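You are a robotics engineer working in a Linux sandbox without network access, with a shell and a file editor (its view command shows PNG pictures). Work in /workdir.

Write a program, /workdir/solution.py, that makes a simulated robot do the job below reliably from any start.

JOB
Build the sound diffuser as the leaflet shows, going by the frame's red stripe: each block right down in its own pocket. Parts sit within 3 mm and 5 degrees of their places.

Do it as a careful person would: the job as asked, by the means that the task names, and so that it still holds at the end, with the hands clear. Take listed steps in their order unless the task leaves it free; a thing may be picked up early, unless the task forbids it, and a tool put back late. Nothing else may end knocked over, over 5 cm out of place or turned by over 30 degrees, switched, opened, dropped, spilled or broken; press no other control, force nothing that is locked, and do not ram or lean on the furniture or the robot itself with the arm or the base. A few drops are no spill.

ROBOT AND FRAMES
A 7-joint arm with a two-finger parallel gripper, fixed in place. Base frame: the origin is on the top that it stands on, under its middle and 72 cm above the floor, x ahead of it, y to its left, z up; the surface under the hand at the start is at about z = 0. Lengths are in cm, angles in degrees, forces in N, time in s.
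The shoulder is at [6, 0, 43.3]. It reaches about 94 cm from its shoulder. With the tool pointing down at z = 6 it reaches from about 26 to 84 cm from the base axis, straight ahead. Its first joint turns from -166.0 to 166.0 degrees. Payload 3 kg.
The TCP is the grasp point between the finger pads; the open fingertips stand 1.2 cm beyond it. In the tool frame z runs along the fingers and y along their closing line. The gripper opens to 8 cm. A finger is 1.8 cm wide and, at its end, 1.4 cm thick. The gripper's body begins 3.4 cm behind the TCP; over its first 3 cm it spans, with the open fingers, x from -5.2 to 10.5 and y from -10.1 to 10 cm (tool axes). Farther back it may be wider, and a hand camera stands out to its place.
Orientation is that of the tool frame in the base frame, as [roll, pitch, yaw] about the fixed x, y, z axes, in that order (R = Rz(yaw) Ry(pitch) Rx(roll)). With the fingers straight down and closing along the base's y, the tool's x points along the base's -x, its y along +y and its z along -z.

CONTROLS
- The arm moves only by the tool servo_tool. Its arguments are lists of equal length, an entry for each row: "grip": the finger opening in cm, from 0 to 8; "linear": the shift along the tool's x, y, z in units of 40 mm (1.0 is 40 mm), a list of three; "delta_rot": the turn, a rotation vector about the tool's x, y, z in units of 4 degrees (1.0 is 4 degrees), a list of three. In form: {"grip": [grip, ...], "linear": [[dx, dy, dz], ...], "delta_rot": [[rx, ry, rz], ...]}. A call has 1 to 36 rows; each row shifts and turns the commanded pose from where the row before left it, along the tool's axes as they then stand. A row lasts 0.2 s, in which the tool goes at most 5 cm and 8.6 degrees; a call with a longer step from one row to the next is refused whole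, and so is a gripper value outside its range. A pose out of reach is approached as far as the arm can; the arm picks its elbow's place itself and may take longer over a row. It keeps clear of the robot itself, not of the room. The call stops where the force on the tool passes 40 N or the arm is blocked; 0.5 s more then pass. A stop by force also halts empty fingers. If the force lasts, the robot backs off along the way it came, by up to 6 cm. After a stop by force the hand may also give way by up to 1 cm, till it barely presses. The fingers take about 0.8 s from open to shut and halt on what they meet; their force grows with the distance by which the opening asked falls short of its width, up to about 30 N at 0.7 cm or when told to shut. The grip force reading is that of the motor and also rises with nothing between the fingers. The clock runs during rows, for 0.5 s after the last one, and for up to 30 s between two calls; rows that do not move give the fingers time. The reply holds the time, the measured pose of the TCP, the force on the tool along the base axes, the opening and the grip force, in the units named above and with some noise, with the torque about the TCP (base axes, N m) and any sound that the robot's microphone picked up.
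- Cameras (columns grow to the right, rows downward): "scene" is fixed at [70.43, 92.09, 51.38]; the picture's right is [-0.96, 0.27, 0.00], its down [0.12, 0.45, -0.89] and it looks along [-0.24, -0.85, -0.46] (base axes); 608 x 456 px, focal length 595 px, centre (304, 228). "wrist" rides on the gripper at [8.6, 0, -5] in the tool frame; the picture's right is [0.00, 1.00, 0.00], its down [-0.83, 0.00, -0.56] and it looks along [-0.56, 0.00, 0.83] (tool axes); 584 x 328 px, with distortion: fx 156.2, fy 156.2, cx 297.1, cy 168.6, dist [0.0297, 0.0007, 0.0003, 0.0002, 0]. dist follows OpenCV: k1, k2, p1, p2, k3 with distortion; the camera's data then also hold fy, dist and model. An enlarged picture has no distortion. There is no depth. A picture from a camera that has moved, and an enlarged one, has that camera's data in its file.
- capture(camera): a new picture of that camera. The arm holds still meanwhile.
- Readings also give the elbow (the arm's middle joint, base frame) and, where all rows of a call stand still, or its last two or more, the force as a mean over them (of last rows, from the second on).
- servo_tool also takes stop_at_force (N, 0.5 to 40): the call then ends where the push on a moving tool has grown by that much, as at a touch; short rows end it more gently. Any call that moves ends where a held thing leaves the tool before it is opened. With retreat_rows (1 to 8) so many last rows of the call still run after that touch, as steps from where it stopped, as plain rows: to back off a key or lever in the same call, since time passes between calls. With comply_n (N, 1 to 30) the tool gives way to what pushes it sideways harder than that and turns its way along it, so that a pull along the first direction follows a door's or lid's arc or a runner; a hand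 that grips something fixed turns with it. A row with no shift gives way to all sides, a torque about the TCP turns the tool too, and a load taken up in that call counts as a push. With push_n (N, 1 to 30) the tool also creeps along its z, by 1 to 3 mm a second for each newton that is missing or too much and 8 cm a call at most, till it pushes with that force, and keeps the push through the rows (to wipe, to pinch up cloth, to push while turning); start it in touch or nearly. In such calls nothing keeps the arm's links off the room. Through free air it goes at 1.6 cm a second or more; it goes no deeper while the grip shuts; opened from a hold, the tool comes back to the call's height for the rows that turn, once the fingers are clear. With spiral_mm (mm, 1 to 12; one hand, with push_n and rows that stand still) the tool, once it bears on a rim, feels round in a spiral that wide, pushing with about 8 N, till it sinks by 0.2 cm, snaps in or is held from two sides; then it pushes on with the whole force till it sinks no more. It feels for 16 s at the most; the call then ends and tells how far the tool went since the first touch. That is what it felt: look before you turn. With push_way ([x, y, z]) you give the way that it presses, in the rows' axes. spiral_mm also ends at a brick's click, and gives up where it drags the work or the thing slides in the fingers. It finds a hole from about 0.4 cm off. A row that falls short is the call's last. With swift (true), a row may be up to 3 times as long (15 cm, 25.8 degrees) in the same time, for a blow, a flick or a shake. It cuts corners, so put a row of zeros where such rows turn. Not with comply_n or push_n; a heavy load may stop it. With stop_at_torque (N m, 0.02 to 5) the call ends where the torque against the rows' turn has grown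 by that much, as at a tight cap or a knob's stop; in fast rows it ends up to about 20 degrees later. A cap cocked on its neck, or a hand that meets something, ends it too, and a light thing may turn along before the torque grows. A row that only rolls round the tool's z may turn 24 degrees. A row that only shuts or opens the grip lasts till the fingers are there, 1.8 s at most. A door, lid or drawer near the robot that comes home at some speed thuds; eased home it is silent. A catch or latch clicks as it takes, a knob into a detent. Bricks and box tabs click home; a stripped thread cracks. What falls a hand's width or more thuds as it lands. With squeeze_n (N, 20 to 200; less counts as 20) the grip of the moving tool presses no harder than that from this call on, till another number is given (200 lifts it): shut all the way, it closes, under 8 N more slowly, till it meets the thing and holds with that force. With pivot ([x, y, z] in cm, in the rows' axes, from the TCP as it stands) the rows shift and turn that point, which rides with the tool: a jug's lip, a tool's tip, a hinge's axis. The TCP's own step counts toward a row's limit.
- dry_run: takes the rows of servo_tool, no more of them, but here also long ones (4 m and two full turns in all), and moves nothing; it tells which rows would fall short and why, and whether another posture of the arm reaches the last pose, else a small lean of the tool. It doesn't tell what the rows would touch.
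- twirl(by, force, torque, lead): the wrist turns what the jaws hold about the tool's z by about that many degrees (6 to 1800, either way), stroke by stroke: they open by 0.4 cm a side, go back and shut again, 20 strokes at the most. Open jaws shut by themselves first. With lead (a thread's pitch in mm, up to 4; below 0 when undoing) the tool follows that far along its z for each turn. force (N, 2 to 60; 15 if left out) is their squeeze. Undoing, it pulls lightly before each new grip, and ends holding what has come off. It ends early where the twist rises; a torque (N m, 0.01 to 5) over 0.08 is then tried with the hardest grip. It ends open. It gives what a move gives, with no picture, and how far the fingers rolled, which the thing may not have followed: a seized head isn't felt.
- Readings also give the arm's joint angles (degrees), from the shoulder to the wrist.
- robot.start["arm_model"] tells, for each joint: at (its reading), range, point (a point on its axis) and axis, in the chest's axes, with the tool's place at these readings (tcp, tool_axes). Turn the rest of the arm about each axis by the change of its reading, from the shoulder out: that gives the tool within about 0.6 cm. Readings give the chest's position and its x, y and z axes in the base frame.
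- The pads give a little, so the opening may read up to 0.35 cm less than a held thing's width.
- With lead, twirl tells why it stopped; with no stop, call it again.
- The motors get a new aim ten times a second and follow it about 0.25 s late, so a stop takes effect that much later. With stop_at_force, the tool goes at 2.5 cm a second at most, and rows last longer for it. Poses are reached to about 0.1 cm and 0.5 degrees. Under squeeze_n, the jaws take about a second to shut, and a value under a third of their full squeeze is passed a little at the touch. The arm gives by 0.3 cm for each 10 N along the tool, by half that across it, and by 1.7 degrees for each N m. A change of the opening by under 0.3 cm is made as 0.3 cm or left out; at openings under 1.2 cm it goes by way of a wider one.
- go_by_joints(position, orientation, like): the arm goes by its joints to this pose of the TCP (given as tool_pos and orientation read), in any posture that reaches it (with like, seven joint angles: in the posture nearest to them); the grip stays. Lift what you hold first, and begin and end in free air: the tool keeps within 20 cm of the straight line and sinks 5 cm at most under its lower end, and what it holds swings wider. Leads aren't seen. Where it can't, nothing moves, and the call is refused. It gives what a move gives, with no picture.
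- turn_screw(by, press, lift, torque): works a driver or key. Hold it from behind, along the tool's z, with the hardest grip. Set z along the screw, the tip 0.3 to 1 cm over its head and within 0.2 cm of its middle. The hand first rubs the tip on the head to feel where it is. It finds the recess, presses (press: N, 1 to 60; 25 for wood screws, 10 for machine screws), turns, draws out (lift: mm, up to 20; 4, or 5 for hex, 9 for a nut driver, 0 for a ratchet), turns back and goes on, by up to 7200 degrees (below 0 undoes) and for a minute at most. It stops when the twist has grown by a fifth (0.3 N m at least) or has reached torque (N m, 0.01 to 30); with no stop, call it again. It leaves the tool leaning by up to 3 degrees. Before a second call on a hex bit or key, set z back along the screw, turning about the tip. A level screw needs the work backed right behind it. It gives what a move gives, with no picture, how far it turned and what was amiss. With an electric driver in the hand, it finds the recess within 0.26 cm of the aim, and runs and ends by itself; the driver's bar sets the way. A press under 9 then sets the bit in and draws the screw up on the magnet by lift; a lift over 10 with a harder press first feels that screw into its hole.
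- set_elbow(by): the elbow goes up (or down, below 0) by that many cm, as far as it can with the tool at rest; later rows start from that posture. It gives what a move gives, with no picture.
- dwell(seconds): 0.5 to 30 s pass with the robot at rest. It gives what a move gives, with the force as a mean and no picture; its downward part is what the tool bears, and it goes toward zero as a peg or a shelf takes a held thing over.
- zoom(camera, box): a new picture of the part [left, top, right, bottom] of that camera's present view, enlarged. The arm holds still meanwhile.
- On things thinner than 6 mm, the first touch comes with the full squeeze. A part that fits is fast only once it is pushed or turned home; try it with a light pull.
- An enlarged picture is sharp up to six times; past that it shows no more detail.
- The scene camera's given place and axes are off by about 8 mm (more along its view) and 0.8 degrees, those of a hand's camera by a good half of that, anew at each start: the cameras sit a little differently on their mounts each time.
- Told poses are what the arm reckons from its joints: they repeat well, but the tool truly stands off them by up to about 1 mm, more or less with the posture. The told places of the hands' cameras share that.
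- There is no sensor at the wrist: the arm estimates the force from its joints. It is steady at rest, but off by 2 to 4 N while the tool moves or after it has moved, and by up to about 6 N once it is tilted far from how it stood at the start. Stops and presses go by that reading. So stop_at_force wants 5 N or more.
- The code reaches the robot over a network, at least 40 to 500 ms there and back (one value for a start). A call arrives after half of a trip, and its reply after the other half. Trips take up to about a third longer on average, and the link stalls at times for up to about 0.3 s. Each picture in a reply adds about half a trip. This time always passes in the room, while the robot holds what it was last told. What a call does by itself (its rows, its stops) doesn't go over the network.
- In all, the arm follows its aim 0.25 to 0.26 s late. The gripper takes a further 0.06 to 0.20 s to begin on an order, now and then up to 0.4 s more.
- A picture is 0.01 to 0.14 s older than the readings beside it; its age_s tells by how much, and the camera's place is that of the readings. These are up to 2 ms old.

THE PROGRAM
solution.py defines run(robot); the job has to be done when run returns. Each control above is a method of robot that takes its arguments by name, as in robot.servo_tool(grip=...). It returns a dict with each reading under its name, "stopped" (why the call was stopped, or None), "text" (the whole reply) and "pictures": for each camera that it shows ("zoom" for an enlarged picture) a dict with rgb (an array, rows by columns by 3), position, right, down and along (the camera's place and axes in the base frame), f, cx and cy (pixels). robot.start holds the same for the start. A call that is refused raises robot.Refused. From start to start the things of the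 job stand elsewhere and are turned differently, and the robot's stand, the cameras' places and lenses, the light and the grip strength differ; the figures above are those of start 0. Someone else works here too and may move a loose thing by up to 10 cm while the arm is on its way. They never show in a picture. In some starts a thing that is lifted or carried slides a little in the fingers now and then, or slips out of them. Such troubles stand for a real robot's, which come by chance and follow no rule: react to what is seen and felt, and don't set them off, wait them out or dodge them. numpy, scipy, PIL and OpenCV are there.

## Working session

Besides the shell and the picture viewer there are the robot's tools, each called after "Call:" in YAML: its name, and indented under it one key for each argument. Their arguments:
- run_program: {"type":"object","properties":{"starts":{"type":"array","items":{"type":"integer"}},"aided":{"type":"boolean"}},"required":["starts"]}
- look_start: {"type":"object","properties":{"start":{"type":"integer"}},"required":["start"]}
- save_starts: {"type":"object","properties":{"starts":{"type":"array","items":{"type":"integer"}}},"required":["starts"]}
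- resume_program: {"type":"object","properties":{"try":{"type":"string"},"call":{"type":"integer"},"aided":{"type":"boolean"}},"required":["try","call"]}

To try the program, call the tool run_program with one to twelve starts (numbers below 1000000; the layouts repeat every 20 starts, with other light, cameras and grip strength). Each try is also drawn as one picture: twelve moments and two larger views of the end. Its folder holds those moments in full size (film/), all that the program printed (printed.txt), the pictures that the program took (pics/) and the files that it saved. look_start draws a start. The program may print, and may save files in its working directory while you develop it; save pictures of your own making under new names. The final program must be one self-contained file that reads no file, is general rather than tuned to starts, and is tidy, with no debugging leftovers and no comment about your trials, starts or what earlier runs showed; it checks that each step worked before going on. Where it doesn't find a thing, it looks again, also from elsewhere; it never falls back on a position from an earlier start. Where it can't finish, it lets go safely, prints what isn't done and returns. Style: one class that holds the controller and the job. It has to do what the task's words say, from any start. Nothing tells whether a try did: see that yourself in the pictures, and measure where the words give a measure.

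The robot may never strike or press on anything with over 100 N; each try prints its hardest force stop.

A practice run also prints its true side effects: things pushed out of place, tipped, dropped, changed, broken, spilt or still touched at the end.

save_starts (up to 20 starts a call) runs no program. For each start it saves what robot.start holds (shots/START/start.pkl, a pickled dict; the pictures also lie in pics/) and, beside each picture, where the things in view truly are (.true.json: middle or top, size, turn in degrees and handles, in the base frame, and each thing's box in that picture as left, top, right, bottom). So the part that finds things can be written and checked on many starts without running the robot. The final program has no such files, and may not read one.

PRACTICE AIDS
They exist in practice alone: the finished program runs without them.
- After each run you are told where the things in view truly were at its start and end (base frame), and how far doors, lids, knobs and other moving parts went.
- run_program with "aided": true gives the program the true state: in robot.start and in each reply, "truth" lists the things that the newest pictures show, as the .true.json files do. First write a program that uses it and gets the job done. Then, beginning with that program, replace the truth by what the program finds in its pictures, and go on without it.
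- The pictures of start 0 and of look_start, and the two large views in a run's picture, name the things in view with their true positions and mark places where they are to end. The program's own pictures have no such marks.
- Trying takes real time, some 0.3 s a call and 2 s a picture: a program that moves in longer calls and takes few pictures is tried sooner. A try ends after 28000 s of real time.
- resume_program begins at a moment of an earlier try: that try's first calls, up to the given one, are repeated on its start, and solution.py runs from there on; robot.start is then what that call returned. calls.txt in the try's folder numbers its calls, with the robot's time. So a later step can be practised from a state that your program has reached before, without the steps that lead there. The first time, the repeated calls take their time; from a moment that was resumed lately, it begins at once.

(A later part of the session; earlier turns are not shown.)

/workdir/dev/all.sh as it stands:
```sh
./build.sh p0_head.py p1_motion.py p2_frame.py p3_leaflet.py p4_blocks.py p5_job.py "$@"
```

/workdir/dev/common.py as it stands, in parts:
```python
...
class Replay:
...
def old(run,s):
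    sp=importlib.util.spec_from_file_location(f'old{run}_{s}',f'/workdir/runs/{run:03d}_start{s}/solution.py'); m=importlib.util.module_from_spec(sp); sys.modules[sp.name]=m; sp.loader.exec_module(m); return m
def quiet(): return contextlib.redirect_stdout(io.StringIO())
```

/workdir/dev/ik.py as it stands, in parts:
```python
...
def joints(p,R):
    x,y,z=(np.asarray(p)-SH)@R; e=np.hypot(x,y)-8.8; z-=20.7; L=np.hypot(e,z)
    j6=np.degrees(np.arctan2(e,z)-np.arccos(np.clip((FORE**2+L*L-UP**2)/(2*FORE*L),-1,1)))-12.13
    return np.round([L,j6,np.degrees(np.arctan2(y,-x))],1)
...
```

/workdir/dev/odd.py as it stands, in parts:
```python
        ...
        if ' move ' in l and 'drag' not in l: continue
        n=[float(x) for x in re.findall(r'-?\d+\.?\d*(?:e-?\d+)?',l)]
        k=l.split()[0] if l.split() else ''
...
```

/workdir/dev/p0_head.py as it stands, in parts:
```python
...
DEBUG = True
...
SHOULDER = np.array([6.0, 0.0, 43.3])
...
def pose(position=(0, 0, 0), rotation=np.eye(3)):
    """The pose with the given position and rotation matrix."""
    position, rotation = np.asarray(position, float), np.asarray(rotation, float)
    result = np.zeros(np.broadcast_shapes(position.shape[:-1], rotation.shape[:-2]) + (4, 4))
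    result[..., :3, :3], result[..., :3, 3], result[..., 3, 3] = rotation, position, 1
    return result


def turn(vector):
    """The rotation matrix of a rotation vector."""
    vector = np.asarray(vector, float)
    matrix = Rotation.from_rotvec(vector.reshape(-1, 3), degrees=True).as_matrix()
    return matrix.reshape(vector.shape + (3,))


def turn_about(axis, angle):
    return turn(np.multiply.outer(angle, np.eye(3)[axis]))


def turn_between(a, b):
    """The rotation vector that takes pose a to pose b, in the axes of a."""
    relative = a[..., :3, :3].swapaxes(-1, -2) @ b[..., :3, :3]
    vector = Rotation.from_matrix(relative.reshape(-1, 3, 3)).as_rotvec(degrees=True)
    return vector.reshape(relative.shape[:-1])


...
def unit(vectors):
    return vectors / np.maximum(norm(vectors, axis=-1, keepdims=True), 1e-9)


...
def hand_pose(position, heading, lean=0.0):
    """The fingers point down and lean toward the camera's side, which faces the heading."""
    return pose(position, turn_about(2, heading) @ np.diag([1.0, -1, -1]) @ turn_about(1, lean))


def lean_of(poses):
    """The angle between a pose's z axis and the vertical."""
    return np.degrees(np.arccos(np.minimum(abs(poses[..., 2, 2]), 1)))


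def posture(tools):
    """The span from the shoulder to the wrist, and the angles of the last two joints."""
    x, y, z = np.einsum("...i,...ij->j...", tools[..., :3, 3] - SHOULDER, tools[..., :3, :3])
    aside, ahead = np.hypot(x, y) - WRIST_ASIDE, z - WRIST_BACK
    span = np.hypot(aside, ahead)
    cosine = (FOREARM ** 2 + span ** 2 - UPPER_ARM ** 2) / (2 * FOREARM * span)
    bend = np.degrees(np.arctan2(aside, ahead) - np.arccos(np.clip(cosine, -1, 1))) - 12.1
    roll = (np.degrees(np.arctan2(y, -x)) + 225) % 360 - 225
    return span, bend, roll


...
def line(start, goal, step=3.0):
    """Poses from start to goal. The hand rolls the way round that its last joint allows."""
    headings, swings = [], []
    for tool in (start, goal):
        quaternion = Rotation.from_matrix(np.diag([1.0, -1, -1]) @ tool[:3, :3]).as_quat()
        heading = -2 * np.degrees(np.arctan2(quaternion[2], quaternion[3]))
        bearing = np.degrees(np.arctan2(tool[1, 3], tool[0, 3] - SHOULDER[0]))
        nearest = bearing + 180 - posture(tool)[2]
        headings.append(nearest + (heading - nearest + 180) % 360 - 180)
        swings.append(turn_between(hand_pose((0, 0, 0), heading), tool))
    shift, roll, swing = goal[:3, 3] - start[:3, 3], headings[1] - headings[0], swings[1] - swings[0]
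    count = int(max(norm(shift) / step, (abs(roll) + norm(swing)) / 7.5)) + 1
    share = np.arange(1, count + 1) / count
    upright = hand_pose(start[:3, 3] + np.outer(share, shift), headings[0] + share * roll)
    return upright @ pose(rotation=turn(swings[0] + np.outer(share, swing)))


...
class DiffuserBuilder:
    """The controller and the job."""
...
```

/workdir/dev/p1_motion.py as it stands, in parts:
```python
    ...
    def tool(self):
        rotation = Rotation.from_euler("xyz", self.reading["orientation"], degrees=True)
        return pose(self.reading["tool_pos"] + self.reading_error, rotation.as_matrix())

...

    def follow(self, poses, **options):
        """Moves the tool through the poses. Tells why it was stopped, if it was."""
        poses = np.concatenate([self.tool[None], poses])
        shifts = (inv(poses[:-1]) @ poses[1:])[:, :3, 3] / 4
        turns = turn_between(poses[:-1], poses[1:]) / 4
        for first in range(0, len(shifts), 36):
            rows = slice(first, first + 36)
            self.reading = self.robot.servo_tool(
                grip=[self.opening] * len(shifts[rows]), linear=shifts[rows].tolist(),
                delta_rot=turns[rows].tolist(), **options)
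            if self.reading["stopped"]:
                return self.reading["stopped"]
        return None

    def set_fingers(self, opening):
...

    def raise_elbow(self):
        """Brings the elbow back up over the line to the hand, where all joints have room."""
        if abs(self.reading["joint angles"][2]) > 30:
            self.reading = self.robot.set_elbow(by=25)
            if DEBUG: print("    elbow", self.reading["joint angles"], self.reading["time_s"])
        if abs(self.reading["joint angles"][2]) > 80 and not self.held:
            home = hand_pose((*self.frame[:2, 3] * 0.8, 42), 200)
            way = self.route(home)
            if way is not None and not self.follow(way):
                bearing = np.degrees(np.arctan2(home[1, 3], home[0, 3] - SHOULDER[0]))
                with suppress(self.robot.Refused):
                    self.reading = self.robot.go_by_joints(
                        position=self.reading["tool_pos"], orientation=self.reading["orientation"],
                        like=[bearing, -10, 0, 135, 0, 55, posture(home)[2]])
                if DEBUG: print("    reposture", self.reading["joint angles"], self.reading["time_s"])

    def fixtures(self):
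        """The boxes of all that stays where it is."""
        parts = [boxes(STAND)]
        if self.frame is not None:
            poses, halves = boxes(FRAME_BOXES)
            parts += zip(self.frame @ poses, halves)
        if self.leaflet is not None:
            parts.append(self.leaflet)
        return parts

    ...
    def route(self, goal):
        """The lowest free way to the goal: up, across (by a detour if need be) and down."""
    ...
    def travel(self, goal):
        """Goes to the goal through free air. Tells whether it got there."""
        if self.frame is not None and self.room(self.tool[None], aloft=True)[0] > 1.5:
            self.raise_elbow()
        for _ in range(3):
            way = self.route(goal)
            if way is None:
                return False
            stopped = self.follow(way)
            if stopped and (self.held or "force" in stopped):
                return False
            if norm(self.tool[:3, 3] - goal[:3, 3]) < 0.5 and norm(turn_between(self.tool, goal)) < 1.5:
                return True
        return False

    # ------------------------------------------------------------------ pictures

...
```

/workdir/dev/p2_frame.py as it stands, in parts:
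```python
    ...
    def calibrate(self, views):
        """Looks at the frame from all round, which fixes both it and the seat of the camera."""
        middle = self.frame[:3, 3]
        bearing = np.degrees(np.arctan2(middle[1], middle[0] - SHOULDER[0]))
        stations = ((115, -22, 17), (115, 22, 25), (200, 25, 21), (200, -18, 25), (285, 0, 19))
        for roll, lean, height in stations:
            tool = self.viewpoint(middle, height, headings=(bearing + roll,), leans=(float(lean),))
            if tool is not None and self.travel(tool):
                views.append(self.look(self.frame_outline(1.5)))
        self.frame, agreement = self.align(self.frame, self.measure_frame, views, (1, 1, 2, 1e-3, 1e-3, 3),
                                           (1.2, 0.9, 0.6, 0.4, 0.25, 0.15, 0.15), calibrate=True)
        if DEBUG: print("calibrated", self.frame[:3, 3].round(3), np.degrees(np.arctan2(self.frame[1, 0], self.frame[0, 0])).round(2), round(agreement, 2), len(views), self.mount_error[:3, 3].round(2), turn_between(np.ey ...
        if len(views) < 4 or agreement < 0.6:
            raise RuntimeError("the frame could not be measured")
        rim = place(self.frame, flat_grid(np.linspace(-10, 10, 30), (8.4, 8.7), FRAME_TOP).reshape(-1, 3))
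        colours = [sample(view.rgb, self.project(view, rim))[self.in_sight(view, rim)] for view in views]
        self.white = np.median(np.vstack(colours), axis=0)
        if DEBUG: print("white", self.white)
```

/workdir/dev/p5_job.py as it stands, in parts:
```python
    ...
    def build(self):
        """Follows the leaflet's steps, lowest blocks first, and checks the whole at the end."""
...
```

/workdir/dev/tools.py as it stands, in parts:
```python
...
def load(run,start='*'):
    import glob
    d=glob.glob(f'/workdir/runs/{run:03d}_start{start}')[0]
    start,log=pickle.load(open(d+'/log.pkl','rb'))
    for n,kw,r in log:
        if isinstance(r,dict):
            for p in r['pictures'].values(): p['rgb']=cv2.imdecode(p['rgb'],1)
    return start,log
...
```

```bash
cd /workdir/dev; sed -n '232,400p' ../runs/017_start42/debug.txt | cut -c1-150 | head -30; python - <<'E'
import tools,numpy as np
st,log=tools.load(17,42)
t=0;n=0
for i,(name,k,r) in enumerate(log):
    if isinstance(r,dict): t=r.get('time_s',t)
    if t>1191 and n<70:
        n+=1
        if isinstance(r,dict): print(i,name,r.get('time_s'),r.get('tool_pos'),r.get('orientation'),r.get('width'),r.get('joint angles'),(r.get('stopped') or '')[:50],len(k.get('grip',[])))
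        else: print(i,name,r)
E
```

```text
1191.5 move teal [39.5 11.6  4.5] to (3, 4) lean [-0. -0.] cost 1.6
  refined [ 0.02  0.06 -0.01] 1.0 []
  down False [-0.03  0.03  0.02] [-0.3  0.1 -0.1]
    elbow [-28.8, 12.2, 41.7, 139.3, 164.8, -32.4, -155.0] 1331.8
    elbow [-33.3, 13.5, 40.7, 139.2, 164.8, -32.4, -156.5] 1337.5
  there? orange [49.9 15.3  4.4] 0.42 0.62
    elbow [-37.9, 13.5, 40.5, 139.0, 164.8, -32.6, -157.5] 1343.4
    elbow [-25.6, 18.1, 33.4, 133.6, 162.0, -33.2, -164.2] 1353.3
    elbow [-74.5, 13.0, 42.0, 138.3, 163.8, -32.9, -199.8] 1386.5
    elbow [-67.9, 13.2, 37.2, 137.0, 163.2, -32.7, -203.2] 1392.6
    elbow [-62.0, 14.6, 32.0, 133.6, 162.9, -32.9, -201.1] 1398.3
    elbow [-61.5, 16.1, 31.7, 131.8, 162.2, -33.1, -200.1] 1404.1
    elbow [-61.7, 16.5, 31.8, 130.9, 162.4, -32.8, -199.6] 1410.0
    elbow [-50.1, 15.6, 35.4, 133.3, 162.6, -32.7, -204.1] 1416.3
    elbow [-48.9, 15.6, 36.8, 133.5, 162.1, -32.8, -204.2] 1422.0
    elbow [-48.6, 15.6, 37.3, 133.6, 161.9, -32.8, -204.3] 1427.7
    elbow [-74.9, 13.2, 42.3, 138.5, 163.7, -32.5, -199.7] 1462.3
    elbow [-69.0, 13.7, 38.2, 137.1, 162.9, -32.9, -202.5] 1468.0
    elbow [-33.5, 14.9, 30.6, 133.4, 163.4, -32.7, -199.2] 1479.5
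    elbow [-11.0, 12.9, 41.6, 138.5, 163.9, -32.6, -196.5] 1493.7
    elbow [-5.7, 11.8, 42.3, 139.8, 162.2, -32.9, -188.9] 1499.3
  there? orange [49.9 15.3  4.4] 0.48 0.62
    elbow [3.4, 10.0, 38.8, 140.7, 162.8, -32.9, -183.6] 1505.6
    elbow [-74.4, 13.2, 42.2, 138.5, 163.1, -32.7, -198.7] 1610.0
    elbow [-65.7, 13.4, 35.1, 136.8, 163.3, -33.0, -203.2] 1615.8
    elbow [-61.3, 13.8, 31.4, 136.0, 163.5, -32.6, -206.0] 1621.5
    elbow [-12.2, 13.3, 42.8, 138.3, 163.4, -32.9, -196.2] 1641.3
    elbow [-7.1, 11.5, 43.7, 139.9, 162.0, -33.0, -188.7] 1647.0
  there? orange [49.9 15.3  4.4] 0.49 0.62
    elbow [6.0, 8.9, 36.4, 140.7, 163.4, -32.6, -183.8] 1653.3
456 servo_tool 1191.5 [39.41, 11.56, 17.11] [-179.4, 45.0, -89.4] 4.14 [-2.5, 9.9, 7.6, 156.6, 81.2, 44.1, -161.2]  5
457 zoom None None None None None  0
458 servo_tool 1198.7 [39.44, 11.57, 13.16] [-179.8, -0.1, -179.4] 4.74 [-0.8, 31.4, 27.9, 132.7, 142.2, -23.7, -121.6]  26
459 zoom None None None None None  0
460 servo_tool 1200.8 [39.54, 11.63, 12.35] [-179.9, -0.1, -179.9] 4.74 [0.6, 32.5, 26.6, 132.3, 141.4, -22.8, -120.2]  1
461 servo_tool 1204.1 [39.45, 11.6, 7.29] [179.7, -0.1, -179.9] 4.74 [8.4, 38.7, 19.0, 130.8, 136.0, -16.6, -113.9]  12
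462 servo_tool 1205.9 [39.44, 11.59, 7.29] [179.7, 0.1, 179.6] 3.33 [8.8, 38.5, 18.6, 131.0, 136.0, -16.2, -113.2]  1
463 servo_tool 1209.5 [44.65, 16.07, 18.13] [179.9, 0.7, -147.6] 3.33 [8.7, 30.4, 18.2, 118.5, 163.4, -32.8, -174.0]  18
464 servo_tool 1211.0 [45.15, 16.48, 17.94] [-179.8, 1.2, -144.7] 3.33 [8.6, 31.2, 18.8, 117.5, 162.0, -32.8, -175.3]  8
465 servo_tool 1212.5 [45.48, 16.78, 17.85] [-179.8, 1.1, -142.2] 3.33 [10.5, 31.6, 16.6, 116.4, 164.1, -32.9, -179.8]  8
466 servo_tool 1213.6 [45.43, 16.81, 18.53] [-179.5, 1.6, -141.7] 3.33 [10.3, 30.4, 17.1, 117.1, 163.9, -33.0, -179.9]  17
467 servo_tool 1215.1 [45.69, 17.6, 18.39] [-179.6, 2.2, -141.7] 3.33 [10.8, 30.9, 17.3, 116.3, 163.7, -32.7, -179.1]  16
468 servo_tool 1216.6 [45.97, 18.5, 18.32] [-179.3, 2.6, -141.3] 3.33 [12.0, 31.6, 17.3, 115.2, 163.0, -32.8, -177.9]  16
469 servo_tool 1218.1 [46.32, 19.24, 18.2] [-179.2, 3.1, -139.7] 3.33 [12.3, 32.3, 17.9, 114.3, 162.2, -32.8, -178.2]  16
470 servo_tool 1219.7 [46.56, 20.06, 18.06] [-179.0, 3.5, -138.2] 3.33 [12.9, 32.9, 18.3, 113.4, 161.4, -32.7, -178.2]  16
471 servo_tool 1221.1 [46.87, 20.93, 17.93] [-179.0, 3.5, -136.2] 3.33 [15.4, 33.7, 16.0, 111.6, 163.7, -33.1, -181.8]  15
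472 servo_tool 1222.2 [46.74, 20.88, 18.63] [-179.1, 4.2, -136.2] 3.33 [14.7, 32.4, 16.7, 112.6, 163.9, -32.8, -182.0]  16
473 servo_tool 1223.9 [47.07, 21.71, 18.47] [-178.7, 4.6, -137.7] 3.33 [16.4, 33.1, 15.9, 111.4, 163.6, -32.8, -179.3]  15
474 servo_tool 1225.4 [47.37, 22.39, 18.36] [-178.7, 5.2, -139.3] 3.33 [17.4, 33.6, 15.4, 110.5, 163.5, -32.6, -177.1]  15
475 servo_tool 1226.9 [47.67, 23.22, 18.22] [-178.6, 5.6, -139.3] 3.33 [18.4, 34.3, 15.4, 109.3, 163.1, -32.7, -176.0]  15
476 servo_tool 1228.5 [47.93, 23.98, 18.3] [-178.2, 6.0, -139.3] 3.33 [19.3, 34.8, 15.3, 108.3, 162.4, -32.8, -174.7]  14
477 servo_tool 1230.1 [48.17, 24.79, 18.24] [-178.3, 6.6, -139.3] 3.33 [19.9, 35.4, 15.5, 107.3, 162.1, -32.8, -173.9]  14
478 servo_tool 1232.0 [45.33, 30.28, 18.12] [-178.4, 7.2, -139.4] 3.33 [29.7, 35.9, 12.6, 105.8, 163.6, -32.7, -167.6]  9
479 servo_tool 1234.5 [44.78, 31.4, 18.13] [-178.4, 7.2, -139.4] 3.33 [31.2, 36.3, 12.7, 105.2, 163.2, -33.0, -165.8]  7
480 servo_tool 1242.6 [44.74, 31.44, 7.74] [-178.4, 6.5, -139.4] 3.33 [29.1, 49.9, 18.0, 102.4, 144.6, -27.0, -148.9]  36
481 servo_tool 1244.8 [44.69, 31.38, 6.25] [-178.4, 6.4, -139.5] 3.33 [29.7, 51.6, 17.4, 101.7, 143.4, -25.9, -147.7] stopped in row 7: the force on the tool changed by 7
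482 servo_tool 1246.1 [44.69, 31.38, 6.24] [-178.5, 6.4, -139.5] 4.11 [29.6, 51.7, 17.5, 101.7, 143.4, -25.9, -147.7]  1
483 servo_tool 1247.8 [44.67, 31.33, 13.93] [-178.4, 6.5, -139.4] 4.11 [24.9, 42.6, 22.5, 105.4, 147.0, -31.8, -151.6]  4
484 servo_tool 1249.3 [44.58, 31.22, 17.99] [-178.4, 7.0, -139.4] 4.11 [31.6, 36.1, 12.0, 105.7, 163.8, -32.8, -166.3]  14
485 servo_tool 1250.4 [44.47, 31.18, 18.74] [-178.5, 7.8, -139.5] 4.11 [31.2, 34.7, 12.5, 106.7, 163.8, -32.4, -166.2]  12
486 servo_tool 1251.5 [44.41, 31.08, 19.57] [-178.2, 8.1, -139.5] 4.11 [31.2, 33.4, 12.6, 107.4, 163.5, -32.7, -165.8]  11
487 servo_tool 1252.6 [44.35, 30.97, 20.26] [-178.6, 8.4, -139.5] 4.11 [30.1, 32.4, 13.5, 108.0, 163.9, -32.9, -166.3]  11
488 servo_tool 1253.7 [44.21, 30.95, 21.14] [-178.3, 8.9, -139.4] 4.11 [30.2, 31.0, 13.7, 108.9, 163.6, -33.0, -165.8]  10
489 servo_tool 1254.8 [44.12, 30.94, 21.72] [-178.4, 9.6, -139.4] 4.11 [29.9, 29.7, 14.1, 109.8, 163.7, -32.6, -165.8]  10
490 servo_tool 1256.1 [44.05, 30.79, 22.73] [-178.5, 10.3, -139.4] 4.11 [29.1, 28.1, 14.8, 110.7, 163.9, -32.7, -166.0]  10
491 servo_tool 1257.2 [43.94, 30.73, 23.35] [-178.1, 10.7, -139.4] 4.11 [29.2, 27.0, 14.9, 111.3, 163.6, -32.8, -165.5]  9
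492 servo_tool 1258.7 [43.9, 30.72, 23.92] [-178.5, 11.0, -139.5] 4.11 [28.2, 26.2, 15.7, 111.6, 164.2, -32.9, -166.2]  9
493 servo_tool 1260.2 [43.78, 30.5, 23.95] [-178.3, 11.2, -140.0] 4.11 [28.6, 25.7, 15.3, 112.3, 163.8, -32.5, -165.2]  9
494 servo_tool 1261.8 [43.62, 30.33, 24.03] [-178.3, 11.2, -139.9] 4.11 [28.4, 25.3, 15.4, 112.9, 163.8, -32.3, -165.2]  9
495 servo_tool 1263.2 [43.49, 30.14, 23.93] [-178.6, 10.8, -141.1] 4.11 [28.2, 25.4, 15.4, 113.0, 164.2, -32.6, -164.6]  9
496 servo_tool 1264.8 [43.4, 30.08, 24.02] [-178.6, 10.8, -141.0] 4.11 [28.1, 25.1, 15.6, 113.3, 164.2, -32.5, -164.7]  9
497 servo_tool 1266.3 [43.3, 29.85, 23.91] [-178.9, 10.4, -141.6] 4.11 [27.6, 25.2, 15.7, 113.4, 164.7, -32.7, -164.7]  9
498 servo_tool 1267.8 [43.16, 29.72, 24.01] [-178.9, 10.4, -142.1] 4.11 [27.7, 24.8, 15.6, 113.8, 164.7, -32.7, -164.2]  9
499 servo_tool 1269.3 [43.06, 29.53, 23.9] [-178.9, 10.4, -142.6] 4.11 [27.8, 24.6, 15.5, 114.3, 164.6, -32.4, -163.6]  9
500 servo_tool 1270.8 [42.94, 29.43, 24.04] [-178.9, 10.4, -142.6] 4.11 [27.6, 24.3, 15.6, 114.6, 164.7, -32.4, -163.7]  9
501 servo_tool 1272.3 [42.82, 29.28, 23.89] [-179.2, 10.0, -143.2] 4.11 [27.0, 24.5, 16.1, 114.7, 164.8, -32.6, -163.4]  9
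502 servo_tool 1273.8 [43.38, 28.66, 23.93] [-179.2, 10.0, -143.6] 4.11 [25.8, 24.6, 16.3, 114.6, 164.8, -32.6, -164.0]  12
503 servo_tool 1275.3 [44.09, 28.02, 23.88] [-179.2, 10.0, -144.2] 4.11 [24.4, 24.8, 16.5, 114.2, 164.8, -32.7, -164.8]  11
504 servo_tool 1276.8 [44.66, 27.45, 23.88] [-179.2, 10.0, -144.6] 4.11 [23.3, 25.0, 16.6, 113.9, 164.8, -32.8, -165.3]  11
505 servo_tool 1278.3 [45.2, 26.83, 23.89] [-179.2, 10.0, -144.6] 4.11 [21.9, 25.2, 17.0, 113.6, 164.8, -32.9, -166.4]  11
506 servo_tool 1279.8 [45.41, 26.54, 23.99] [-179.6, 10.3, -145.2] 4.11 [20.4, 25.0, 18.0, 113.9, 164.8, -32.7, -166.5]  10
507 servo_tool 1281.4 [45.72, 26.27, 23.9] [-179.6, 10.3, -145.2] 4.11 [19.8, 25.3, 18.1, 113.7, 164.8, -32.7, -167.0]  10
508 servo_tool 1282.9 [45.98, 25.98, 24.01] [-179.6, 10.3, -145.2] 4.11 [19.1, 25.3, 18.3, 113.5, 164.8, -32.9, -167.6]  10
509 servo_tool 1284.4 [46.23, 25.77, 23.96] [-179.5, 10.6, -145.6] 4.11 [19.0, 25.3, 18.1, 113.6, 164.5, -32.5, -167.2]  10
510 servo_tool 1285.9 [46.47, 25.54, 23.96] [-179.4, 10.6, -145.5] 4.11 [18.5, 25.4, 18.3, 113.4, 164.5, -32.6, -167.6]  10
511 servo_tool 1287.4 [46.65, 25.84, 23.93] [-179.4, 10.6, -145.6] 4.11 [18.7, 25.9, 18.3, 112.7, 164.2, -32.9, -167.3]  14
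512 servo_tool 1288.9 [46.82, 26.16, 24.02] [-179.2, 11.0, -146.0] 4.11 [19.7, 25.9, 17.8, 112.4, 163.7, -32.8, -165.9]  14
513 servo_tool 1290.4 [46.99, 26.48, 23.92] [-179.6, 11.3, -146.1] 4.11 [19.4, 26.3, 18.2, 111.8, 163.9, -32.6, -166.1]  14
514 servo_tool 1291.9 [47.05, 26.73, 23.99] [-179.6, 11.3, -146.1] 4.11 [19.6, 26.6, 18.3, 111.3, 163.7, -32.9, -165.7]  14
515 servo_tool 1293.4 [47.26, 27.04, 24.0] [-179.3, 11.7, -146.0] 4.11 [20.3, 26.8, 18.0, 111.0, 163.2, -32.7, -165.0]  14
516 servo_tool 1294.9 [47.43, 27.35, 23.92] [-179.3, 11.7, -146.0] 4.11 [20.5, 27.4, 18.0, 110.2, 162.9, -33.0, -164.6]  14
517 servo_tool 1296.5 [47.53, 27.62, 23.93] [-179.7, 12.0, -146.1] 4.11 [20.2, 27.5, 18.4, 109.9, 163.1, -32.9, -164.8]  14
518 servo_tool 1298.0 [47.68, 27.89, 24.03] [-179.5, 12.4, -146.6] 4.11 [21.0, 27.5, 18.0, 109.7, 162.6, -32.7, -163.5]  13
519 servo_tool 1299.5 [47.83, 28.13, 23.95] [-179.5, 12.4, -146.5] 4.11 [21.2, 28.0, 18.0, 109.0, 162.4, -32.9, -163.3]  13
520 servo_tool 1301.0 [47.04, 27.45, 23.78] [-179.6, 11.5, -146.6] 4.11 [20.3, 27.2, 18.5, 110.8, 162.7, -32.8, -163.6]  14
521 servo_tool 1302.5 [46.28, 26.81, 23.7] [-179.4, 10.9, -146.5] 4.11 [20.0, 26.3, 18.7, 112.6, 162.7, -32.6, -163.4]  14
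522 servo_tool 1304.0 [45.4, 26.1, 23.5] [-179.6, 9.8, -147.1] 4.11 [19.4, 25.6, 19.1, 114.2, 163.0, -32.7, -163.2]  13
523 servo_tool 1305.5 [44.64, 25.42, 23.28] [-179.6, 8.6, -147.1] 4.11 [18.6, 25.2, 19.6, 115.6, 163.3, -32.9, -163.6]  13
524 servo_tool 1307.0 [43.89, 24.8, 23.11] [-179.5, 8.0, -147.1] 4.11 [18.4, 24.5, 19.7, 117.2, 163.2, -32.7, -163.4]  12
525 servo_tool 1308.5 [43.46, 24.44, 23.0] [-179.7, 7.5, -147.1] 4.11 [17.7, 24.1, 20.2, 118.1, 163.6, -32.6, -163.8]  11
```

```bash
cd /workdir/dev; cat > t22.py <<'E'
from common import *
import glob,os
rows=[]
for d in sorted(glob.glob('/workdir/runs/01[2-7]_start*')):
    if not os.path.exists(d+'/log.pkl'): continue
    st,log=pickle.load(open(d+'/log.pkl','rb'))
    R=[]
    for i,(n,k,r) in enumerate(log):
        if isinstance(r,dict) and 'joint angles' in r:
            T=pose(r['tool_pos'],Rotation.from_euler('xyz',r['orientation'],degrees=True).as_matrix())
            sp,b,ro=posture(T); R.append([i,*r['joint angles'],sp,b,ro,lean_of(T),*r['tool_pos'],'short' in r['text']])
    R=np.array(R); rows.append(R)
    m=abs(R[:,5])>90
    print(os.path.basename(d),'j5 max',abs(R[:,5]).max(),'j6 min',R[:,6].min(),'j7',R[:,7].min(),R[:,7].max(),'j3',abs(R[:,3]).max(),'n>90',m.sum(),'short',int(R[:,-1].sum()))
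    if 0<m.sum()<100:
        for r in R[m][:: max(1,m.sum()//3)]: print('     ',r.round().astype(int).tolist())
pickle.dump(rows,open('/tmp/joints.pkl','wb'))
print(st['arm_model'])
E
python t22.py | cut -c1-1500
```

```text
012_start10 j5 max 88.1 j6 min -20.0 j7 -175.5 111.8 j3 64.2 n>90 0 short 0
012_start11 j5 max 113.9 j6 min -16.2 j7 -180.0 102.0 j3 149.6 n>90 6 short 0
      [44, -3, 37, 12, 142, -109, 16, -22, 32, -17, -107, 10, 39, 11, 4, 0]
      [144, 8, 38, -3, 137, 108, 9, -148, 34, -16, -60, 10, 44, -3, 4, 0]
      [379, 26, 35, -14, 150, 114, 8, -52, 26, -18, 41, 0, 35, -3, 6, 0]
012_start5 j5 max 119.9 j6 min -13.4 j7 -157.3 103.2 j3 62.8 n>90 8 short 0
      [43, 20, 38, -8, 138, -115, 4, -8, 32, -17, -107, 10, 39, 12, 4, 0]
      [453, 45, 34, 1, 119, -112, 38, -32, 46, -13, -99, 53, 53, 40, 16, 0]
      [457, 49, 32, 2, 124, -116, 49, -25, 44, -13, -87, 62, 50, 40, 17, 0]
      [460, 49, 45, 2, 117, -120, 52, -19, 48, -13, -77, 61, 50, 40, 8, 0]
012_start6 j5 max 109.4 j6 min -13.5 j7 -175.8 115.5 j3 58.2 n>90 4 short 0
      [46, 7, 37, 2, 140, -109, 9, -20, 32, -17, -109, 10, 40, 11, 4, 0]
      [47, 7, 36, 2, 140, -109, 9, -20, 32, -17, -109, 10, 40, 11, 4, 0]
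      [280, 66, 42, -12, 140, 102, 9, -91, 33, -14, -8, 0, 33, 21, 2, 0]
      [281, 66, 42, -12, 140, 102, 9, -91, 33, -14, -8, 0, 33, 21, 2, 0]
014_start12 j5 max 108.5 j6 min -17.0 j7 -185.8 111.0 j3 66.8 n>90 2 short 0
      [44, -4, 38, 12, 142, -108, 16, -22, 32, -17, -106, 10, 39, 12, 4, 0]
      [45, -4, 38, 12, 142, -108, 16, -22, 32, -17, -106, 10, 39, 12, 4, 0]
014_start13 j5 max 112.9 j6 min -17.2 j7 -151.9 113.6 j3 96.7 n>90 20 short 0
      [44, 2, 37, 8, 141, -110, 14, -19, 32, -17, -106, 10, 39, 11, 4, 0]
      [60, 7, 37, 3, 140, -111, 10, -17, 32, -18, -107, 10, 39, 11, 4, 0]
      [76, 14, 37, -4, 140, -111, 6, -15, 32, -17, -107, 10, 39, 11, 4, 0]
      [92, 18, 38, -6, 139, -113, 4, -10, 32, -17, -106, 10, 39, 11, 4, 0]
014_start14 j5 max 111.7 j6 min -10.6 j7 -168.9 108.6 j3 63.5 n>90 10 short 0
      [42, 6, 37, 4, 141, -109, 11, -19, 32, -17, -107, 10, 39, 11, 4, 0]
      [45, 8, 29, 2, 146, -99, 9, -29, 30, -12, -108, 10, 39, 11, 8, 0]
      [58, 12, 37, -2, 140, -112, 8, -14, 32, -17, -107, 10, 39, 11, 4, 0]
      [352, 23, 27, -5, 158, 93, 12, -29, 24, -9, 42, 10, 31, 2, 7, 0]
014_start16 j5 max 115.5 j6 min -15.2 j7 -187.1 109.9 j3 69.8 n>90 2 short 0
      [42, 21, 38, -9, 138, -116, 3, -7, 32, -17, -107, 10, 39, 12, 4, 0]
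      [43, 21, 38, -9, 138, -116, 3, -7, 32, -17, -107, 10, 39, 12, 4, 0]
014_start17 j5 max 113.3 j6 min -15.5 j7 -175.7 103.4 j3 57.7 n>90 5 short 0
      [57, 17, 38, -5, 139, -113, 5, -12, 32, -17, -107, 10, 39, 12, 4, 0]
      [58, 17, 38, -5, 139, -113, 5, -12, 32, -17, -107, 10, 39, 12, 4, 0]
      [232, 33, 37, -24, 151, 90, 23, -31, 29, -5, 34, 10, 35, -3, 4, 0]
      [233, 33, 37, -24, 151, 90, 23, -31, 29, -5, 34, 10, 35, -3, 4, 0]
      [234, 33, 37, -24, 151, 90, 23, -31, 29, -5, 34, 10, 35, -3, 4, 0]
014_start19 j5 max 108.3 j6 min -15.7 j7 -175.9 100.1 j3 62.6 n>90 2 short 0
      [43, -4, 37, 13, 142, -108, 16, -23, 32, -17, -107, 10, 39, 11, 4, 0]
      [44, -4, 37, 13, 142, -108, 16, -23, 32, -17, -107, 10, 39, 11, 4, 0]
015_start20 j5 max 124.8 j6 min -25.4 j7 -178.2 116.1 j3 54.7 n>90 6 short 0
      [297, 17, 35, -13, 151, 125, 9, -69, 24, -23, 35, 0, 31, -7, 5, 0]
      [427, 34, 35, 15, 125, -106, 52, -29, 43, -3, -86, 53, 49, 36, 14, 0]
      [430, 37, 52, 12, 115, -112, 55, -21, 49, -4, -75, 53, 49, 36, 2, 0]
015_start21 j5 max 117.0 j6 min -19.8 j7 -208.3 112.2 j3 157.2 n>90 4 short 0
      [414, -72, -44, 123, 160, 95, 22, 15, 23, -8, 83, 15, 36, 8, 13, 0]
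      [416, -73, -45, 124, 159, 96, 22, 15, 24, -8, 83, 15, 36, 8, 13, 0]
      [417, -81, -63, 138, 148, 116, 28, 5, 29, -23, 87, 15, 36, 8, 4, 0]
      [418, -81, -63, 138, 148, 117, 28, 5, 29, -23, 88, 15, 36, 8, 4, 0]
015_start22 j5 max 114.6 j6 min -18.3 j7 -174.3 102.3 j3 71.6 n>90 6 short 0
      [46, 8, 37, 2, 140, -111, 10, -18, 32, -17, -108, 10, 39, 11, 4, 0]
      [540, 17, 24, -31, 152, 105, 63, 13, 29, -5, 71, 53, 45, 0, 14, 0]
      [543, 13, 45, -24, 142, 115, 70, 4, 35, -8, 60, 53, 45, 0, 4, 0]
015_start29 j5 max 105.1 j6 min -23.9 j7 -208.2 118.2 j3 72.5 n>90 2 short 0
      [321, 78, 51, -53, 162, 105, 51, -208, 23, -10, -146, 10, 29, -2, 7, 0]
      [322, 78, 51, -53, 162, 105, 51, -208, 23, -10, -146, 10, 29, -2, 7, 0]
015_start35 j5 max 116.1 j6 min -21.4 j7 -174.9 114.4 j3 119.4 n>90 6 short 0
      [100, 12, 16, -17, 154, 96, 20, 34, 26, -10, 105, 20, 41, -6, 13, 0]
      [103, 10, 36, -16, 144, 116, 27, 16, 31, -22, 98, 20, 41, -7, 4, 0]
      [322, 1, 33, -2, 154, 91, 9, -44, 27, -9, 27, 10, 31, -7, 5, 0]
016_start40 j5 max 78.5 j6 min -17.0 j7 -173.5 119.2 j3 48.1 n>90 0 short 0
016_start41 j5 max 111.6 j6 min -18.2 j7 -149.2 116.7 j3 144.1 n>90 4 short 0
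      [117, 26, 40, -24, 143, 112, 24, -149, 32, -19, -67, 10, 41, -6, 4, 0]
      [118, 26, 40, -24, 143, 112, 24, -149, 32, -19, -67, 10, 41, -6, 4, 0]
      [232, 16, 33, -14, 154, 92, 16, -41, 26, -8, 27, 10, 31, -6, 5, 0]
      [233, 16, 33, -14, 154, 92, 16, -41, 26, -8, 27, 10, 31, -6, 5, 0]
016_start49 j5 max 65.7 j6 min -31.5 j7 -129.3 112.3 j3 42.2 n>90 0 short 0
016_start55 j5 max 119.8 j6 min -17.2 j7 -142.5 118.7 j3 91.7 n>90 4 short 0
      [93, -12, 15, 6, 154, 96, 15, 32, 26, -10, 104, 20, 41, -6, 13, 0]
      [95, -12, 17, 6, 153, 97, 14, 31, 26, -11, 105, 20, 41, -6, 13, 0]
      [96, -8, 36, 0, 142, 120, 18, 6, 31, -24, 99, 20, 41, -6, 4, 0]
      [97, -8, 36, 0, 142, 120, 18, 6, 31, -24, 99, 20, 41, -6, 4, 0]
017_start42 j5 max 164.9 j6 min -33.3 j7 -209.9 103.7 j3 60.1 n>90 508 short 446
017_start43 j5 max 110.3 j6 min -25.9 j7 -179.4 104.5 j3 154.2 n>90 16 short 0
      [44, 8, 37, 2, 140, -110, 10, -17, 32, -17, -107, 10, 39, 12, 4, 0]
      [328, 96, 50, -29, 116, 106, -23, -32, 41, -8, 78, 45, 44, 41, 17, 0]
      [339, 113, 83, -66, 113, 93, 65, -179, 50, 18, -133, 0, 44, 41, 6, 0]
      [347, 107, 76, -74, 138, 93, 69, -166, 37, 13, -113, 1, 47, 18, 14, 0]
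017_start44 j5 max 110.4 j6 min -20.2 j7 -131.0 112.2 j3 58.8 n>90 2 short 0
      [42, 6, 37, 4, 141, -110, 11, -18, 32, -17, -107, 10, 39, 12, 4, 0]
      [43, 6, 37, 4, 141, -110, 11, -18, 32, -17, -107, 10, 39, 12, 4, 0]
017_start47 j5 max 106.5 j6 min -12.2 j7 -176.1 106.8 j3 57.2 n>90 2 short 0
      [45, -5, 35, 14, 143, -106, 16, -26, 31, -16, -108, 10, 40, 12, 5, 0]
      [46, -5, 35, 14, 143, -106, 16, -26, 31, -16, -108, 10, 39, 12, 5, 0]
017_start48 j5 max 115.4 j6 min -26.4 j7 -178.6 106.1 j3 140.7 n>90 12 short 0
      [42, 20, 38, -8, 138, -115, 4, -9, 32, -17, -107, 10, 39, 12, 4, 0]
      [311, 95, 50, -27, 115, 107, -24, -33, 41, -7, 79, 45, 43, 41, 17, 0]
      [316, 92, 49, -24, 115, 106, -26, -33, 41, -6, 79, 44, 43, 41, 17, 0]
017_start58 j5 max 110.4 j6 min -12.5 j7 -179.3 115.8 j3 70.0 n>90 2 short 0
      [58, 6, 37, 4, 140, -110, 11, -17, 32, -17, -106, 10, 39, 12, 4, 0]
      [59, 6, 37, 4, 140, -110, 11, -17, 32, -17, -106, 10, 39, 12, 4, 0]
{'at': [62.49, -1.96, 1.42, 137.48, 0.06, 44.4, 63.91], 'range': [[-164.0, 164.0], [-99.0, 99.0], [-164.0, 164.0], [6.0, 174.0], [-164.0, 164.0], [-33.0, 179.0], [-209.0, 119.0]], 'point': [[6.0, 0.0, 0.0], [6.0, 0.0, 0.0], [5.5, -0.96, 31.59], [9.13, 6.45, 31.87], [23.57, 35.89, 10.25], [23.57, 35.89, 10.25], [27.45, 43.8, -0.44]], 'axis': [[0.0, 0.0, 1.0], [-0.8869, 0.4619, 0.0], [-0.0158, -0.0303, 0.9994], [-0.8981, 0.4398, -0.0008], [0.3087, 0.629, -0.7135], [-0.8977, 0.4405, -0.0001], [0.0006, 0.0011, -1.0]], 'slides': [False, False, False, False, False, False, False], 'tcp': [27.46, 43.81, -10.44], 'tool_axes': [[-1.0, 0.0008, -0.0006], [0.0008, 1.0, 0.0011], [0.0006, 0.0011, -1.0]]}
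```

```bash
cd /workdir/dev; python - <<'E'
import pickle
st,log=pickle.load(open('/workdir/runs/017_start42/log.pkl','rb'))
for i in (463,464): print(log[i][2]['text'][:900],'\n')
E
sed -n '457,466p' ../runs/017_start42/calls.txt | cut -c1-160; python odd.py 017_start43 017_start44 017_start47 017_start48 017_start58 | cut -c1-170
```

```text
time_s: 1209.5
tool_pos: [44.65, 16.07, 18.13]
orientation: [179.9, 0.7, -147.6]
ft_force: [2.2, -0.2, -0.6]
ft_torque: [-0.06, 0.19, 0.13]
width: 3.33
gripper_force: 43.4
joint angles: [8.7, 30.4, 18.2, 118.5, 163.4, -32.8, -174.0]
elbow: [28.11, 5.99, 66.6]
out of reach, approached as far as the arm can: row 13 (row 13: joint 5, 6 at its end (1 is at the shoulder); short by 1.6 cm and 7.0 degrees)
joints allow a turn about the tool's z of: [290.0, -40.0]
chest position: [-0.0, 0.01, 43.3]
chest axes: [[1.0, 0.0, 0.0], [0.0, 1.0, 0.0], [0.0, 0.0, 1.0]] 

time_s: 1211.0
tool_pos: [45.15, 16.48, 17.94]
orientation: [-179.8, 1.2, -144.7]
ft_force: [2.9, -0.9, -1.6]
ft_torque: [-0.16, 0.24, 0.14]
width: 3.33
gripper_force: 42.1
joint angles: [8.6, 31.2, 18.8, 117.5, 162.0, -32.8, -175.3]
elbow: [28.4, 6.11, 66.3]
out of reach, approached as far as the arm can: row 3 (row 3: joint 5, 6 at its end (1 is at the shoulder); short by 0.9 cm and 3.0 degrees)
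joints allow a turn about the tool's z of: [290.0, -30.0]
chest position: [-0.0, 0.01, 43.3]
chest axes: [[1.0, 0.0, 0.0], [0.0, 1.0, 0.0], [0.0, 0.0, 1.0]] 

457 1191.5 s servo_tool
458 1191.9 s zoom
459 1198.7 s servo_tool
460 1199.2 s zoom
461 1200.8 s servo_tool
462 1204.1 s servo_tool
463 1205.9 s servo_tool
464 1209.5 s servo_tool
465 1211.0 s servo_tool
466 1212.5 s servo_tool
== 017_start43
163.0 move cream [34.6  6.8  2.5] to (2, 3) lean [10. 10.] cost 1.9
  refined [ 0.01  0.01 -0.01] 0.5 []
224.1 move cream [44.3 -2.8  2.5] to (0, 1) lean [-10. -10.] cost 2.8
  refined [ 0.04  0.06 -0.01] 0.45 [('cream', array([44.3, -2.8,  2.5]))]
    reposture [20.7, -20.5, 1.0, 142.1, 0.2, 58.4, 1.2] 248.4
259.2 move cream [44.2 -2.8  2.5] to (0, 1) lean [-10. -10.] cost 2.8
  refined [ 0.06  0.05 -0.01] 0.43 []
1026.1 move brown [46.3 33.1  4.4] to (0, 2) lean [-0. -0.] cost 0.1
The diffuser is built.
== 017_start44
813.9 move brown [46.3 32.6  4.3] to (0, 2) lean [-0. -0.] cost 0.1
The diffuser is built.
== 017_start47
102.1 move cream [39.3 11.4  2.5] to (2, 1) lean [10. 10.] cost 2.9
  down True [0.13 0.03 1.4 ] [ 0.1 -0.1 -0.1]
906.7 move brown [53.2 39.9  4.2] to (3, 2) lean [-0. -0.] cost 0.0
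  found brown [47.58 45.75  1.68] 90.0
1099.0 move brown [46.2 32.9  4.3] to (1, 1) lean [-0. -0.] cost 0.4
The diffuser is built.
== 017_start48
187.7 move cream [44.3 -3.   2.4] to (0, 1) lean [-10. -10.] cost 2.8
  refined [-0.02  0.06 -0.01] 0.45 [('cream', array([44.3, -2.9,  2.4]))]
    reposture [20.6, -20.6, 0.8, 142.2, 0.7, 58.2, 0.7] 207.9
217.7 move cream [44.3 -3.   2.5] to (0, 1) lean [-10. -10.] cost 2.9
  refined [-0.05  0.01 -0.  ] 0.43 []
807.8 move brown [53.2 40.   4.3] to (1, 1) lean [0. 0.] cost 0.1
  gone cream [64.  18.   3.4]
The diffuser is built.
== 017_start58
452.0 move orange [64.9 37.1  3.5] to (3, 3) lean [-0.  0.] cost 0.0
  found orange [62.19 33.73  2.82] 90.0
493.8 move orange [53.6 40.1  2.2] to (0, 3) lean [0. 0.] cost 0.7
  found orange [51.15 34.6   1.63] 90.0
761.9 move orange [51.2 34.6  1.7] to [45.  43.   2.6] lean [-15.  62.] cost 11.2
  found orange [50.94 35.13  1.7 ] 90.0
848.5 move orange [44.6 43.4  2.2] to (2, 4) lean [ 0. -0.] cost 1.0
  found orange [47.48 40.44  1.67] 90.0
1237.2 move brown [ 33.5 -22.9   2.1] to [46.4 33.1  4.3] lean [-30.  60.] cost 8.1
  found brown [38.57  2.76  2.82] 90.0
1311.5 move brown [46.2 33.   4.3] to (1, 1) lean [0. 0.] cost 0.5
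The diffuser is built.
```

```bash
cd /workdir/dev; python - <<'E'
def sub(f,a,b,n=1):
    s=open(f).read(); assert s.count(a)>=1,(f,a); 
    if n==1: assert s.count(a)==1,(f,a,s.count(a))
    open(f,'w').write(s.replace(a,b))
P0,P1,P2,P3,P4,P5='p0_head.py p1_motion.py p2_frame.py p3_leaflet.py p4_blocks.py p5_job.py'.split()
s=open(P1).read()
a=s.index('    def raise_elbow'); b=s.index('    def fixtures')
s=s[:a]+'''    def wrist_mirrored(self):
        """Whether the wrist has gone over to its mirrored posture, in which it has little room."""
        joints = self.reading["joint angles"]
        return abs(joints[4]) > 90 and joints[5] < -12

    def swing_up(self):
        """A free way up over the frame that turns the shoulder alone, so that any posture can follow it."""
        outward = unit(self.tool[:3, 3] - SHOULDER)
        lift = max(np.degrees(np.arcsin(-outward[2])), 0)
        swing = bearing_of(self.frame) - bearing_of(self.tool)
        done = np.linspace(0, lift + abs(swing), int((lift + abs(swing)) / 2.5) + 2)
        for lifted in (np.minimum(done, lift), np.maximum(done - abs(swing), 0)):
            rotations = (turn_about(2, np.sign(swing) * (done - lifted))
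                         @ turn(np.outer(lifted, unit(np.cross(outward, (0, 0, 1))))))
            way = pose(SHOULDER, rotations) @ pose(-SHOULDER) @ self.tool
            room = self.room(way)
            if room.min() > min(room[0], 1.0) - 0.15:
                return way
        return None

    def straighten_arm(self, stuck):
        """Brings the arm back to its plain posture, with the elbow up, where all joints have room."""
        aloft = self.room(self.tool[None], aloft=True)[0] > 1.5
        if aloft and abs(self.reading["joint angles"][2]) > 30:
            self.reading = self.robot.set_elbow(by=25)
            if DEBUG: print("    elbow", self.reading["joint angles"], self.reading["time_s"])
        twisted = aloft and not self.held and abs(self.reading["joint angles"][2]) > 80
        if not (stuck or twisted or self.wrist_mirrored()):
            return
        bearing = bearing_of(self.frame)
        home = hand_pose(SHOULDER + turn_about(2, bearing) @ (42, 0, 0), bearing + 180)
        if DEBUG: print("    straighten", stuck, twisted, self.reading["joint angles"], self.reading["time_s"])
        for find_way in (lambda: self.route(home), self.swing_up):
            way = find_way()
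            if way is not None and not self.follow(way) and self.tool[2, 3] > SHOULDER[2] - 4:
                with suppress(self.robot.Refused):
                    self.reading = self.robot.go_by_joints(
                        position=home[:3, 3].tolist(), orientation=[180.0, 0.0, float(bearing % 360 - 180)],
                        like=[float(bearing), -20, 0, 140, 0, 58, 0])
                if DEBUG: print("    reposture", self.reading["joint angles"], self.reading["time_s"])
                return

'''+s[b:]
a=s.index('        if self.frame is not None and self.room(self.tool[None], aloft=True)'); b=s.index('    # ------------------------------------------------------------------ pictures')
s=s[:a]+'''        for attempt in range(4):
            if self.frame is not None:
                self.straighten_arm(stuck=attempt == 2)
            way = self.route(goal)
            if way is None:
                return False
            stopped = self.follow(way)
            if stopped and (self.held or "force" in stopped):
                return False
            arrived = norm(self.tool[:3, 3] - goal[:3, 3]) < 0.5 and norm(turn_between(self.tool, goal)) < 1.5
            if arrived and (attempt or not self.wrist_mirrored()):
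                return True
        return False

'''+s[b:]
open(P1,'w').write(s)
sub(P1,'''            if self.reading["stopped"]:
                return self.reading["stopped"]
        return None
''','''            if self.reading["stopped"] or "out of reach" in self.reading["text"]:
                break
        return self.reading["stopped"]
''')
sub(P1,'"""Moves the tool through the poses. Tells why it was stopped, if it was."""','"""Moves the tool through the poses, as far as it gets. Tells why it was stopped, if it was."""')
sub(P0,'''def posture(tools):''','''def bearing_of(box):
    """The direction in which a pose lies, seen from the shoulder."""
    return np.degrees(np.arctan2(box[1, 3], box[0, 3] - SHOULDER[0]))


def posture(tools):''')
sub(P0,'''        bearing = np.degrees(np.arctan2(tool[1, 3], tool[0, 3] - SHOULDER[0]))
        nearest = bearing + 180 - posture(tool)[2]
''','''        nearest = bearing_of(tool) + 180 - posture(tool)[2]
''')
sub(P2,'''        middle = self.frame[:3, 3]
        bearing = np.degrees(np.arctan2(middle[1], middle[0] - SHOULDER[0]))
''','''        middle, bearing = self.frame[:3, 3], bearing_of(self.frame)
''')
E
./all.sh rec.py; python - <<'E'
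from common import *
import glob,collections,re
for b in (20.,-30.):
    h=hand_pose(SHOULDER + turn_about(2, b) @ (42, 0, 0), b + 180)
    print(h[:3,3].round(1),Rotation.from_matrix(h[:3,:3]).as_euler('xyz',degrees=True).round(1),b%360-180,np.round(posture(h),1))
c=collections.Counter()
for d in sorted(glob.glob('/workdir/runs/0[01]*_start*/log.pkl')):
    st,log=pickle.load(open(d,'rb'))
    for n,k,r in log:
        if isinstance(r,dict) and n!='zoom':
            for l in r['text'].splitlines():
                key=re.sub(r'-?\d+\.?\d*','#',l)[:70]
                if not re.match(r'(time_s|tool_pos|orientation|ft_|width|gripper_f|joint angles|elbow:|chest|joints allow)',l): c[key]+=1
for k,v in c.most_common(30): print(v,k)
E
```

```text
[45.5 14.4 43.3] [-180.    0. -160.] -160.0 [39.1 60.6  0. ]
[ 42.4 -21.   43.3] [-180.    0.  150.] 150.0 [39.1 60.6  0. ]Traceback (most recent call last):
  File "<stdin>", line 8, in <module>
ValueError: too many values to unpack (expected 2)
```

```bash
cd /workdir/dev; python - <<'E'
from common import *
import glob,collections,re
c=collections.Counter(); res=[]
T=lambda r:pose(r['tool_pos'],Rotation.from_euler('xyz',r['orientation'],degrees=True).as_matrix())
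for d in sorted(glob.glob('/workdir/runs/01[2-7]_start*/log.pkl')):
    st,log=pickle.load(open(d,'rb')); last=st
    for n,k,r in log:
        if isinstance(r,dict) and n!='zoom':
            for l in r['text'].splitlines():
                key=re.sub(r'-?\d+\.?\d*','#',l)[:70]
                if not re.match(r'(time_s|tool_pos|orientation|ft_|width|gripper_f|joint angles|elbow:|chest|joints allow)',l): c[key]+=1
            if n=='servo_tool' and len(k['grip'])==36 and not r['stopped']:
                P=T(last)
                for a,b in zip(k['linear'],k['delta_rot']): P=P@pose(4*np.array(a),turn(4*np.array(b)))
                res.append((norm(P[:3,3]-r['tool_pos']),norm(turn_between(P,T(r))),'out of reach' in r['text']))
            last=r
for k,v in c.most_common(14): print(v,k)
res=np.array(res); ok=res[res[:,2]==0]
print(len(res),len(ok),np.percentile(ok[:,:2],[50,95,99,100],axis=0).round(2)); print(res[res[:,2]==1].round(1)[:10])
E
```

```text
4779 mean force: [#, #, #]
545 stopped in row #: the force on the tool changed by as much as was aske
446 out of reach, approached as far as the arm can: row # (row #: joint #,
360 out of reach, approached as far as the arm can: row #
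202 stops so far: #, the hardest at # N
51 heard: thud
43 stopped in row #: the held thing left the tool; the commanded pose is 
27 the tool went since the first touch: [#, #, #]
21 stopped in row #: it sank and bears again, or is held from two sides; 
1 heard: thud, thud
1 stopped in row #: the force on the tool passed its limit at # N (the r
86 81 [[0.09 0.27]
 [0.21 0.5 ]
 [0.27 0.66]
 [0.29 0.7 ]]
[[ 58.4 145.8   1. ]
 [ 56.3 153.    1. ]
 [ 55.4 156.5   1. ]
 [ 54.6 159.6   1. ]
 [ 53.7 162.9   1. ]]
```

```bash
cd /workdir/dev; python - <<'E'
def sub(f,a,b,n=1):
    s=open(f).read(); assert s.count(a)==1,(f,a,s.count(a))
    open(f,'w').write(s.replace(a,b))
sub('p1_motion.py','''            if self.reading["stopped"] or "out of reach" in self.reading["text"]:
                break
''','''            if self.reading["stopped"] or not self.is_at(poses[1:][rows][-1]):
                break
''')
sub('p1_motion.py','''    def follow(self''','''    def is_at(self, goal):
        return norm(self.tool[:3, 3] - goal[:3, 3]) < 0.5 and norm(turn_between(self.tool, goal)) < 1.5

    def follow(self''')
sub('p1_motion.py','''            arrived = norm(self.tool[:3, 3] - goal[:3, 3]) < 0.5 and norm(turn_between(self.tool, goal)) < 1.5
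            if arrived and (attempt''','''            if self.is_at(goal) and (attempt''')
import glob,pickle,os
for d in sorted(glob.glob('/workdir/runs/01[2-7]_start*/log.pkl')):
    st,log=pickle.load(open(d,'rb'))
    L=[(i,r) for i,(n,k,r) in enumerate(log) if isinstance(r,dict) and 'out of reach' in r['text'] and 'short by' not in r['text']]
    if L: print(d,len(L),[(i,len(log[i][1]['grip']),r['tool_pos'],[l for l in r['text'].splitlines() if 'out of' in l][0][45:]) for i,r in L[:2]])
E
cat > mkstate.py <<'E'
# replays a logged run to a call and stores the builder's state, for resume tests
from common import *
run,s,stop=map(int,sys.argv[1:4])
m=old(run,s); m.DEBUG=False
r=Replay(run,s,stop); j=m.DiffuserBuilder(r)
try:
    with quiet(): j.build()
except r.Stop: pass
d={k:v for k,v in j.__dict__.items() if k!='robot'}
pickle.dump((r.start,d),open(f'/workdir/dev/state_{run}_{s}_{stop}.pkl','wb'))
print(r.i,j.reading['time_s'],j.reading['joint angles'],j.held and j.held.kind)
E
(python mkstate.py 17 42 464 & python mkstate.py 17 42 458; wait)
```

```text
464 1209.5 [8.7, 30.4, 18.2, 118.5, 163.4, -32.8, -174.0] teal
458 1191.5 [-2.5, 9.9, 7.6, 156.6, 81.2, 44.1, -161.2] NoneTraceback (most recent call last):
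  File "<stdin>", line 19, in <module>
KeyError: 'grip'
```

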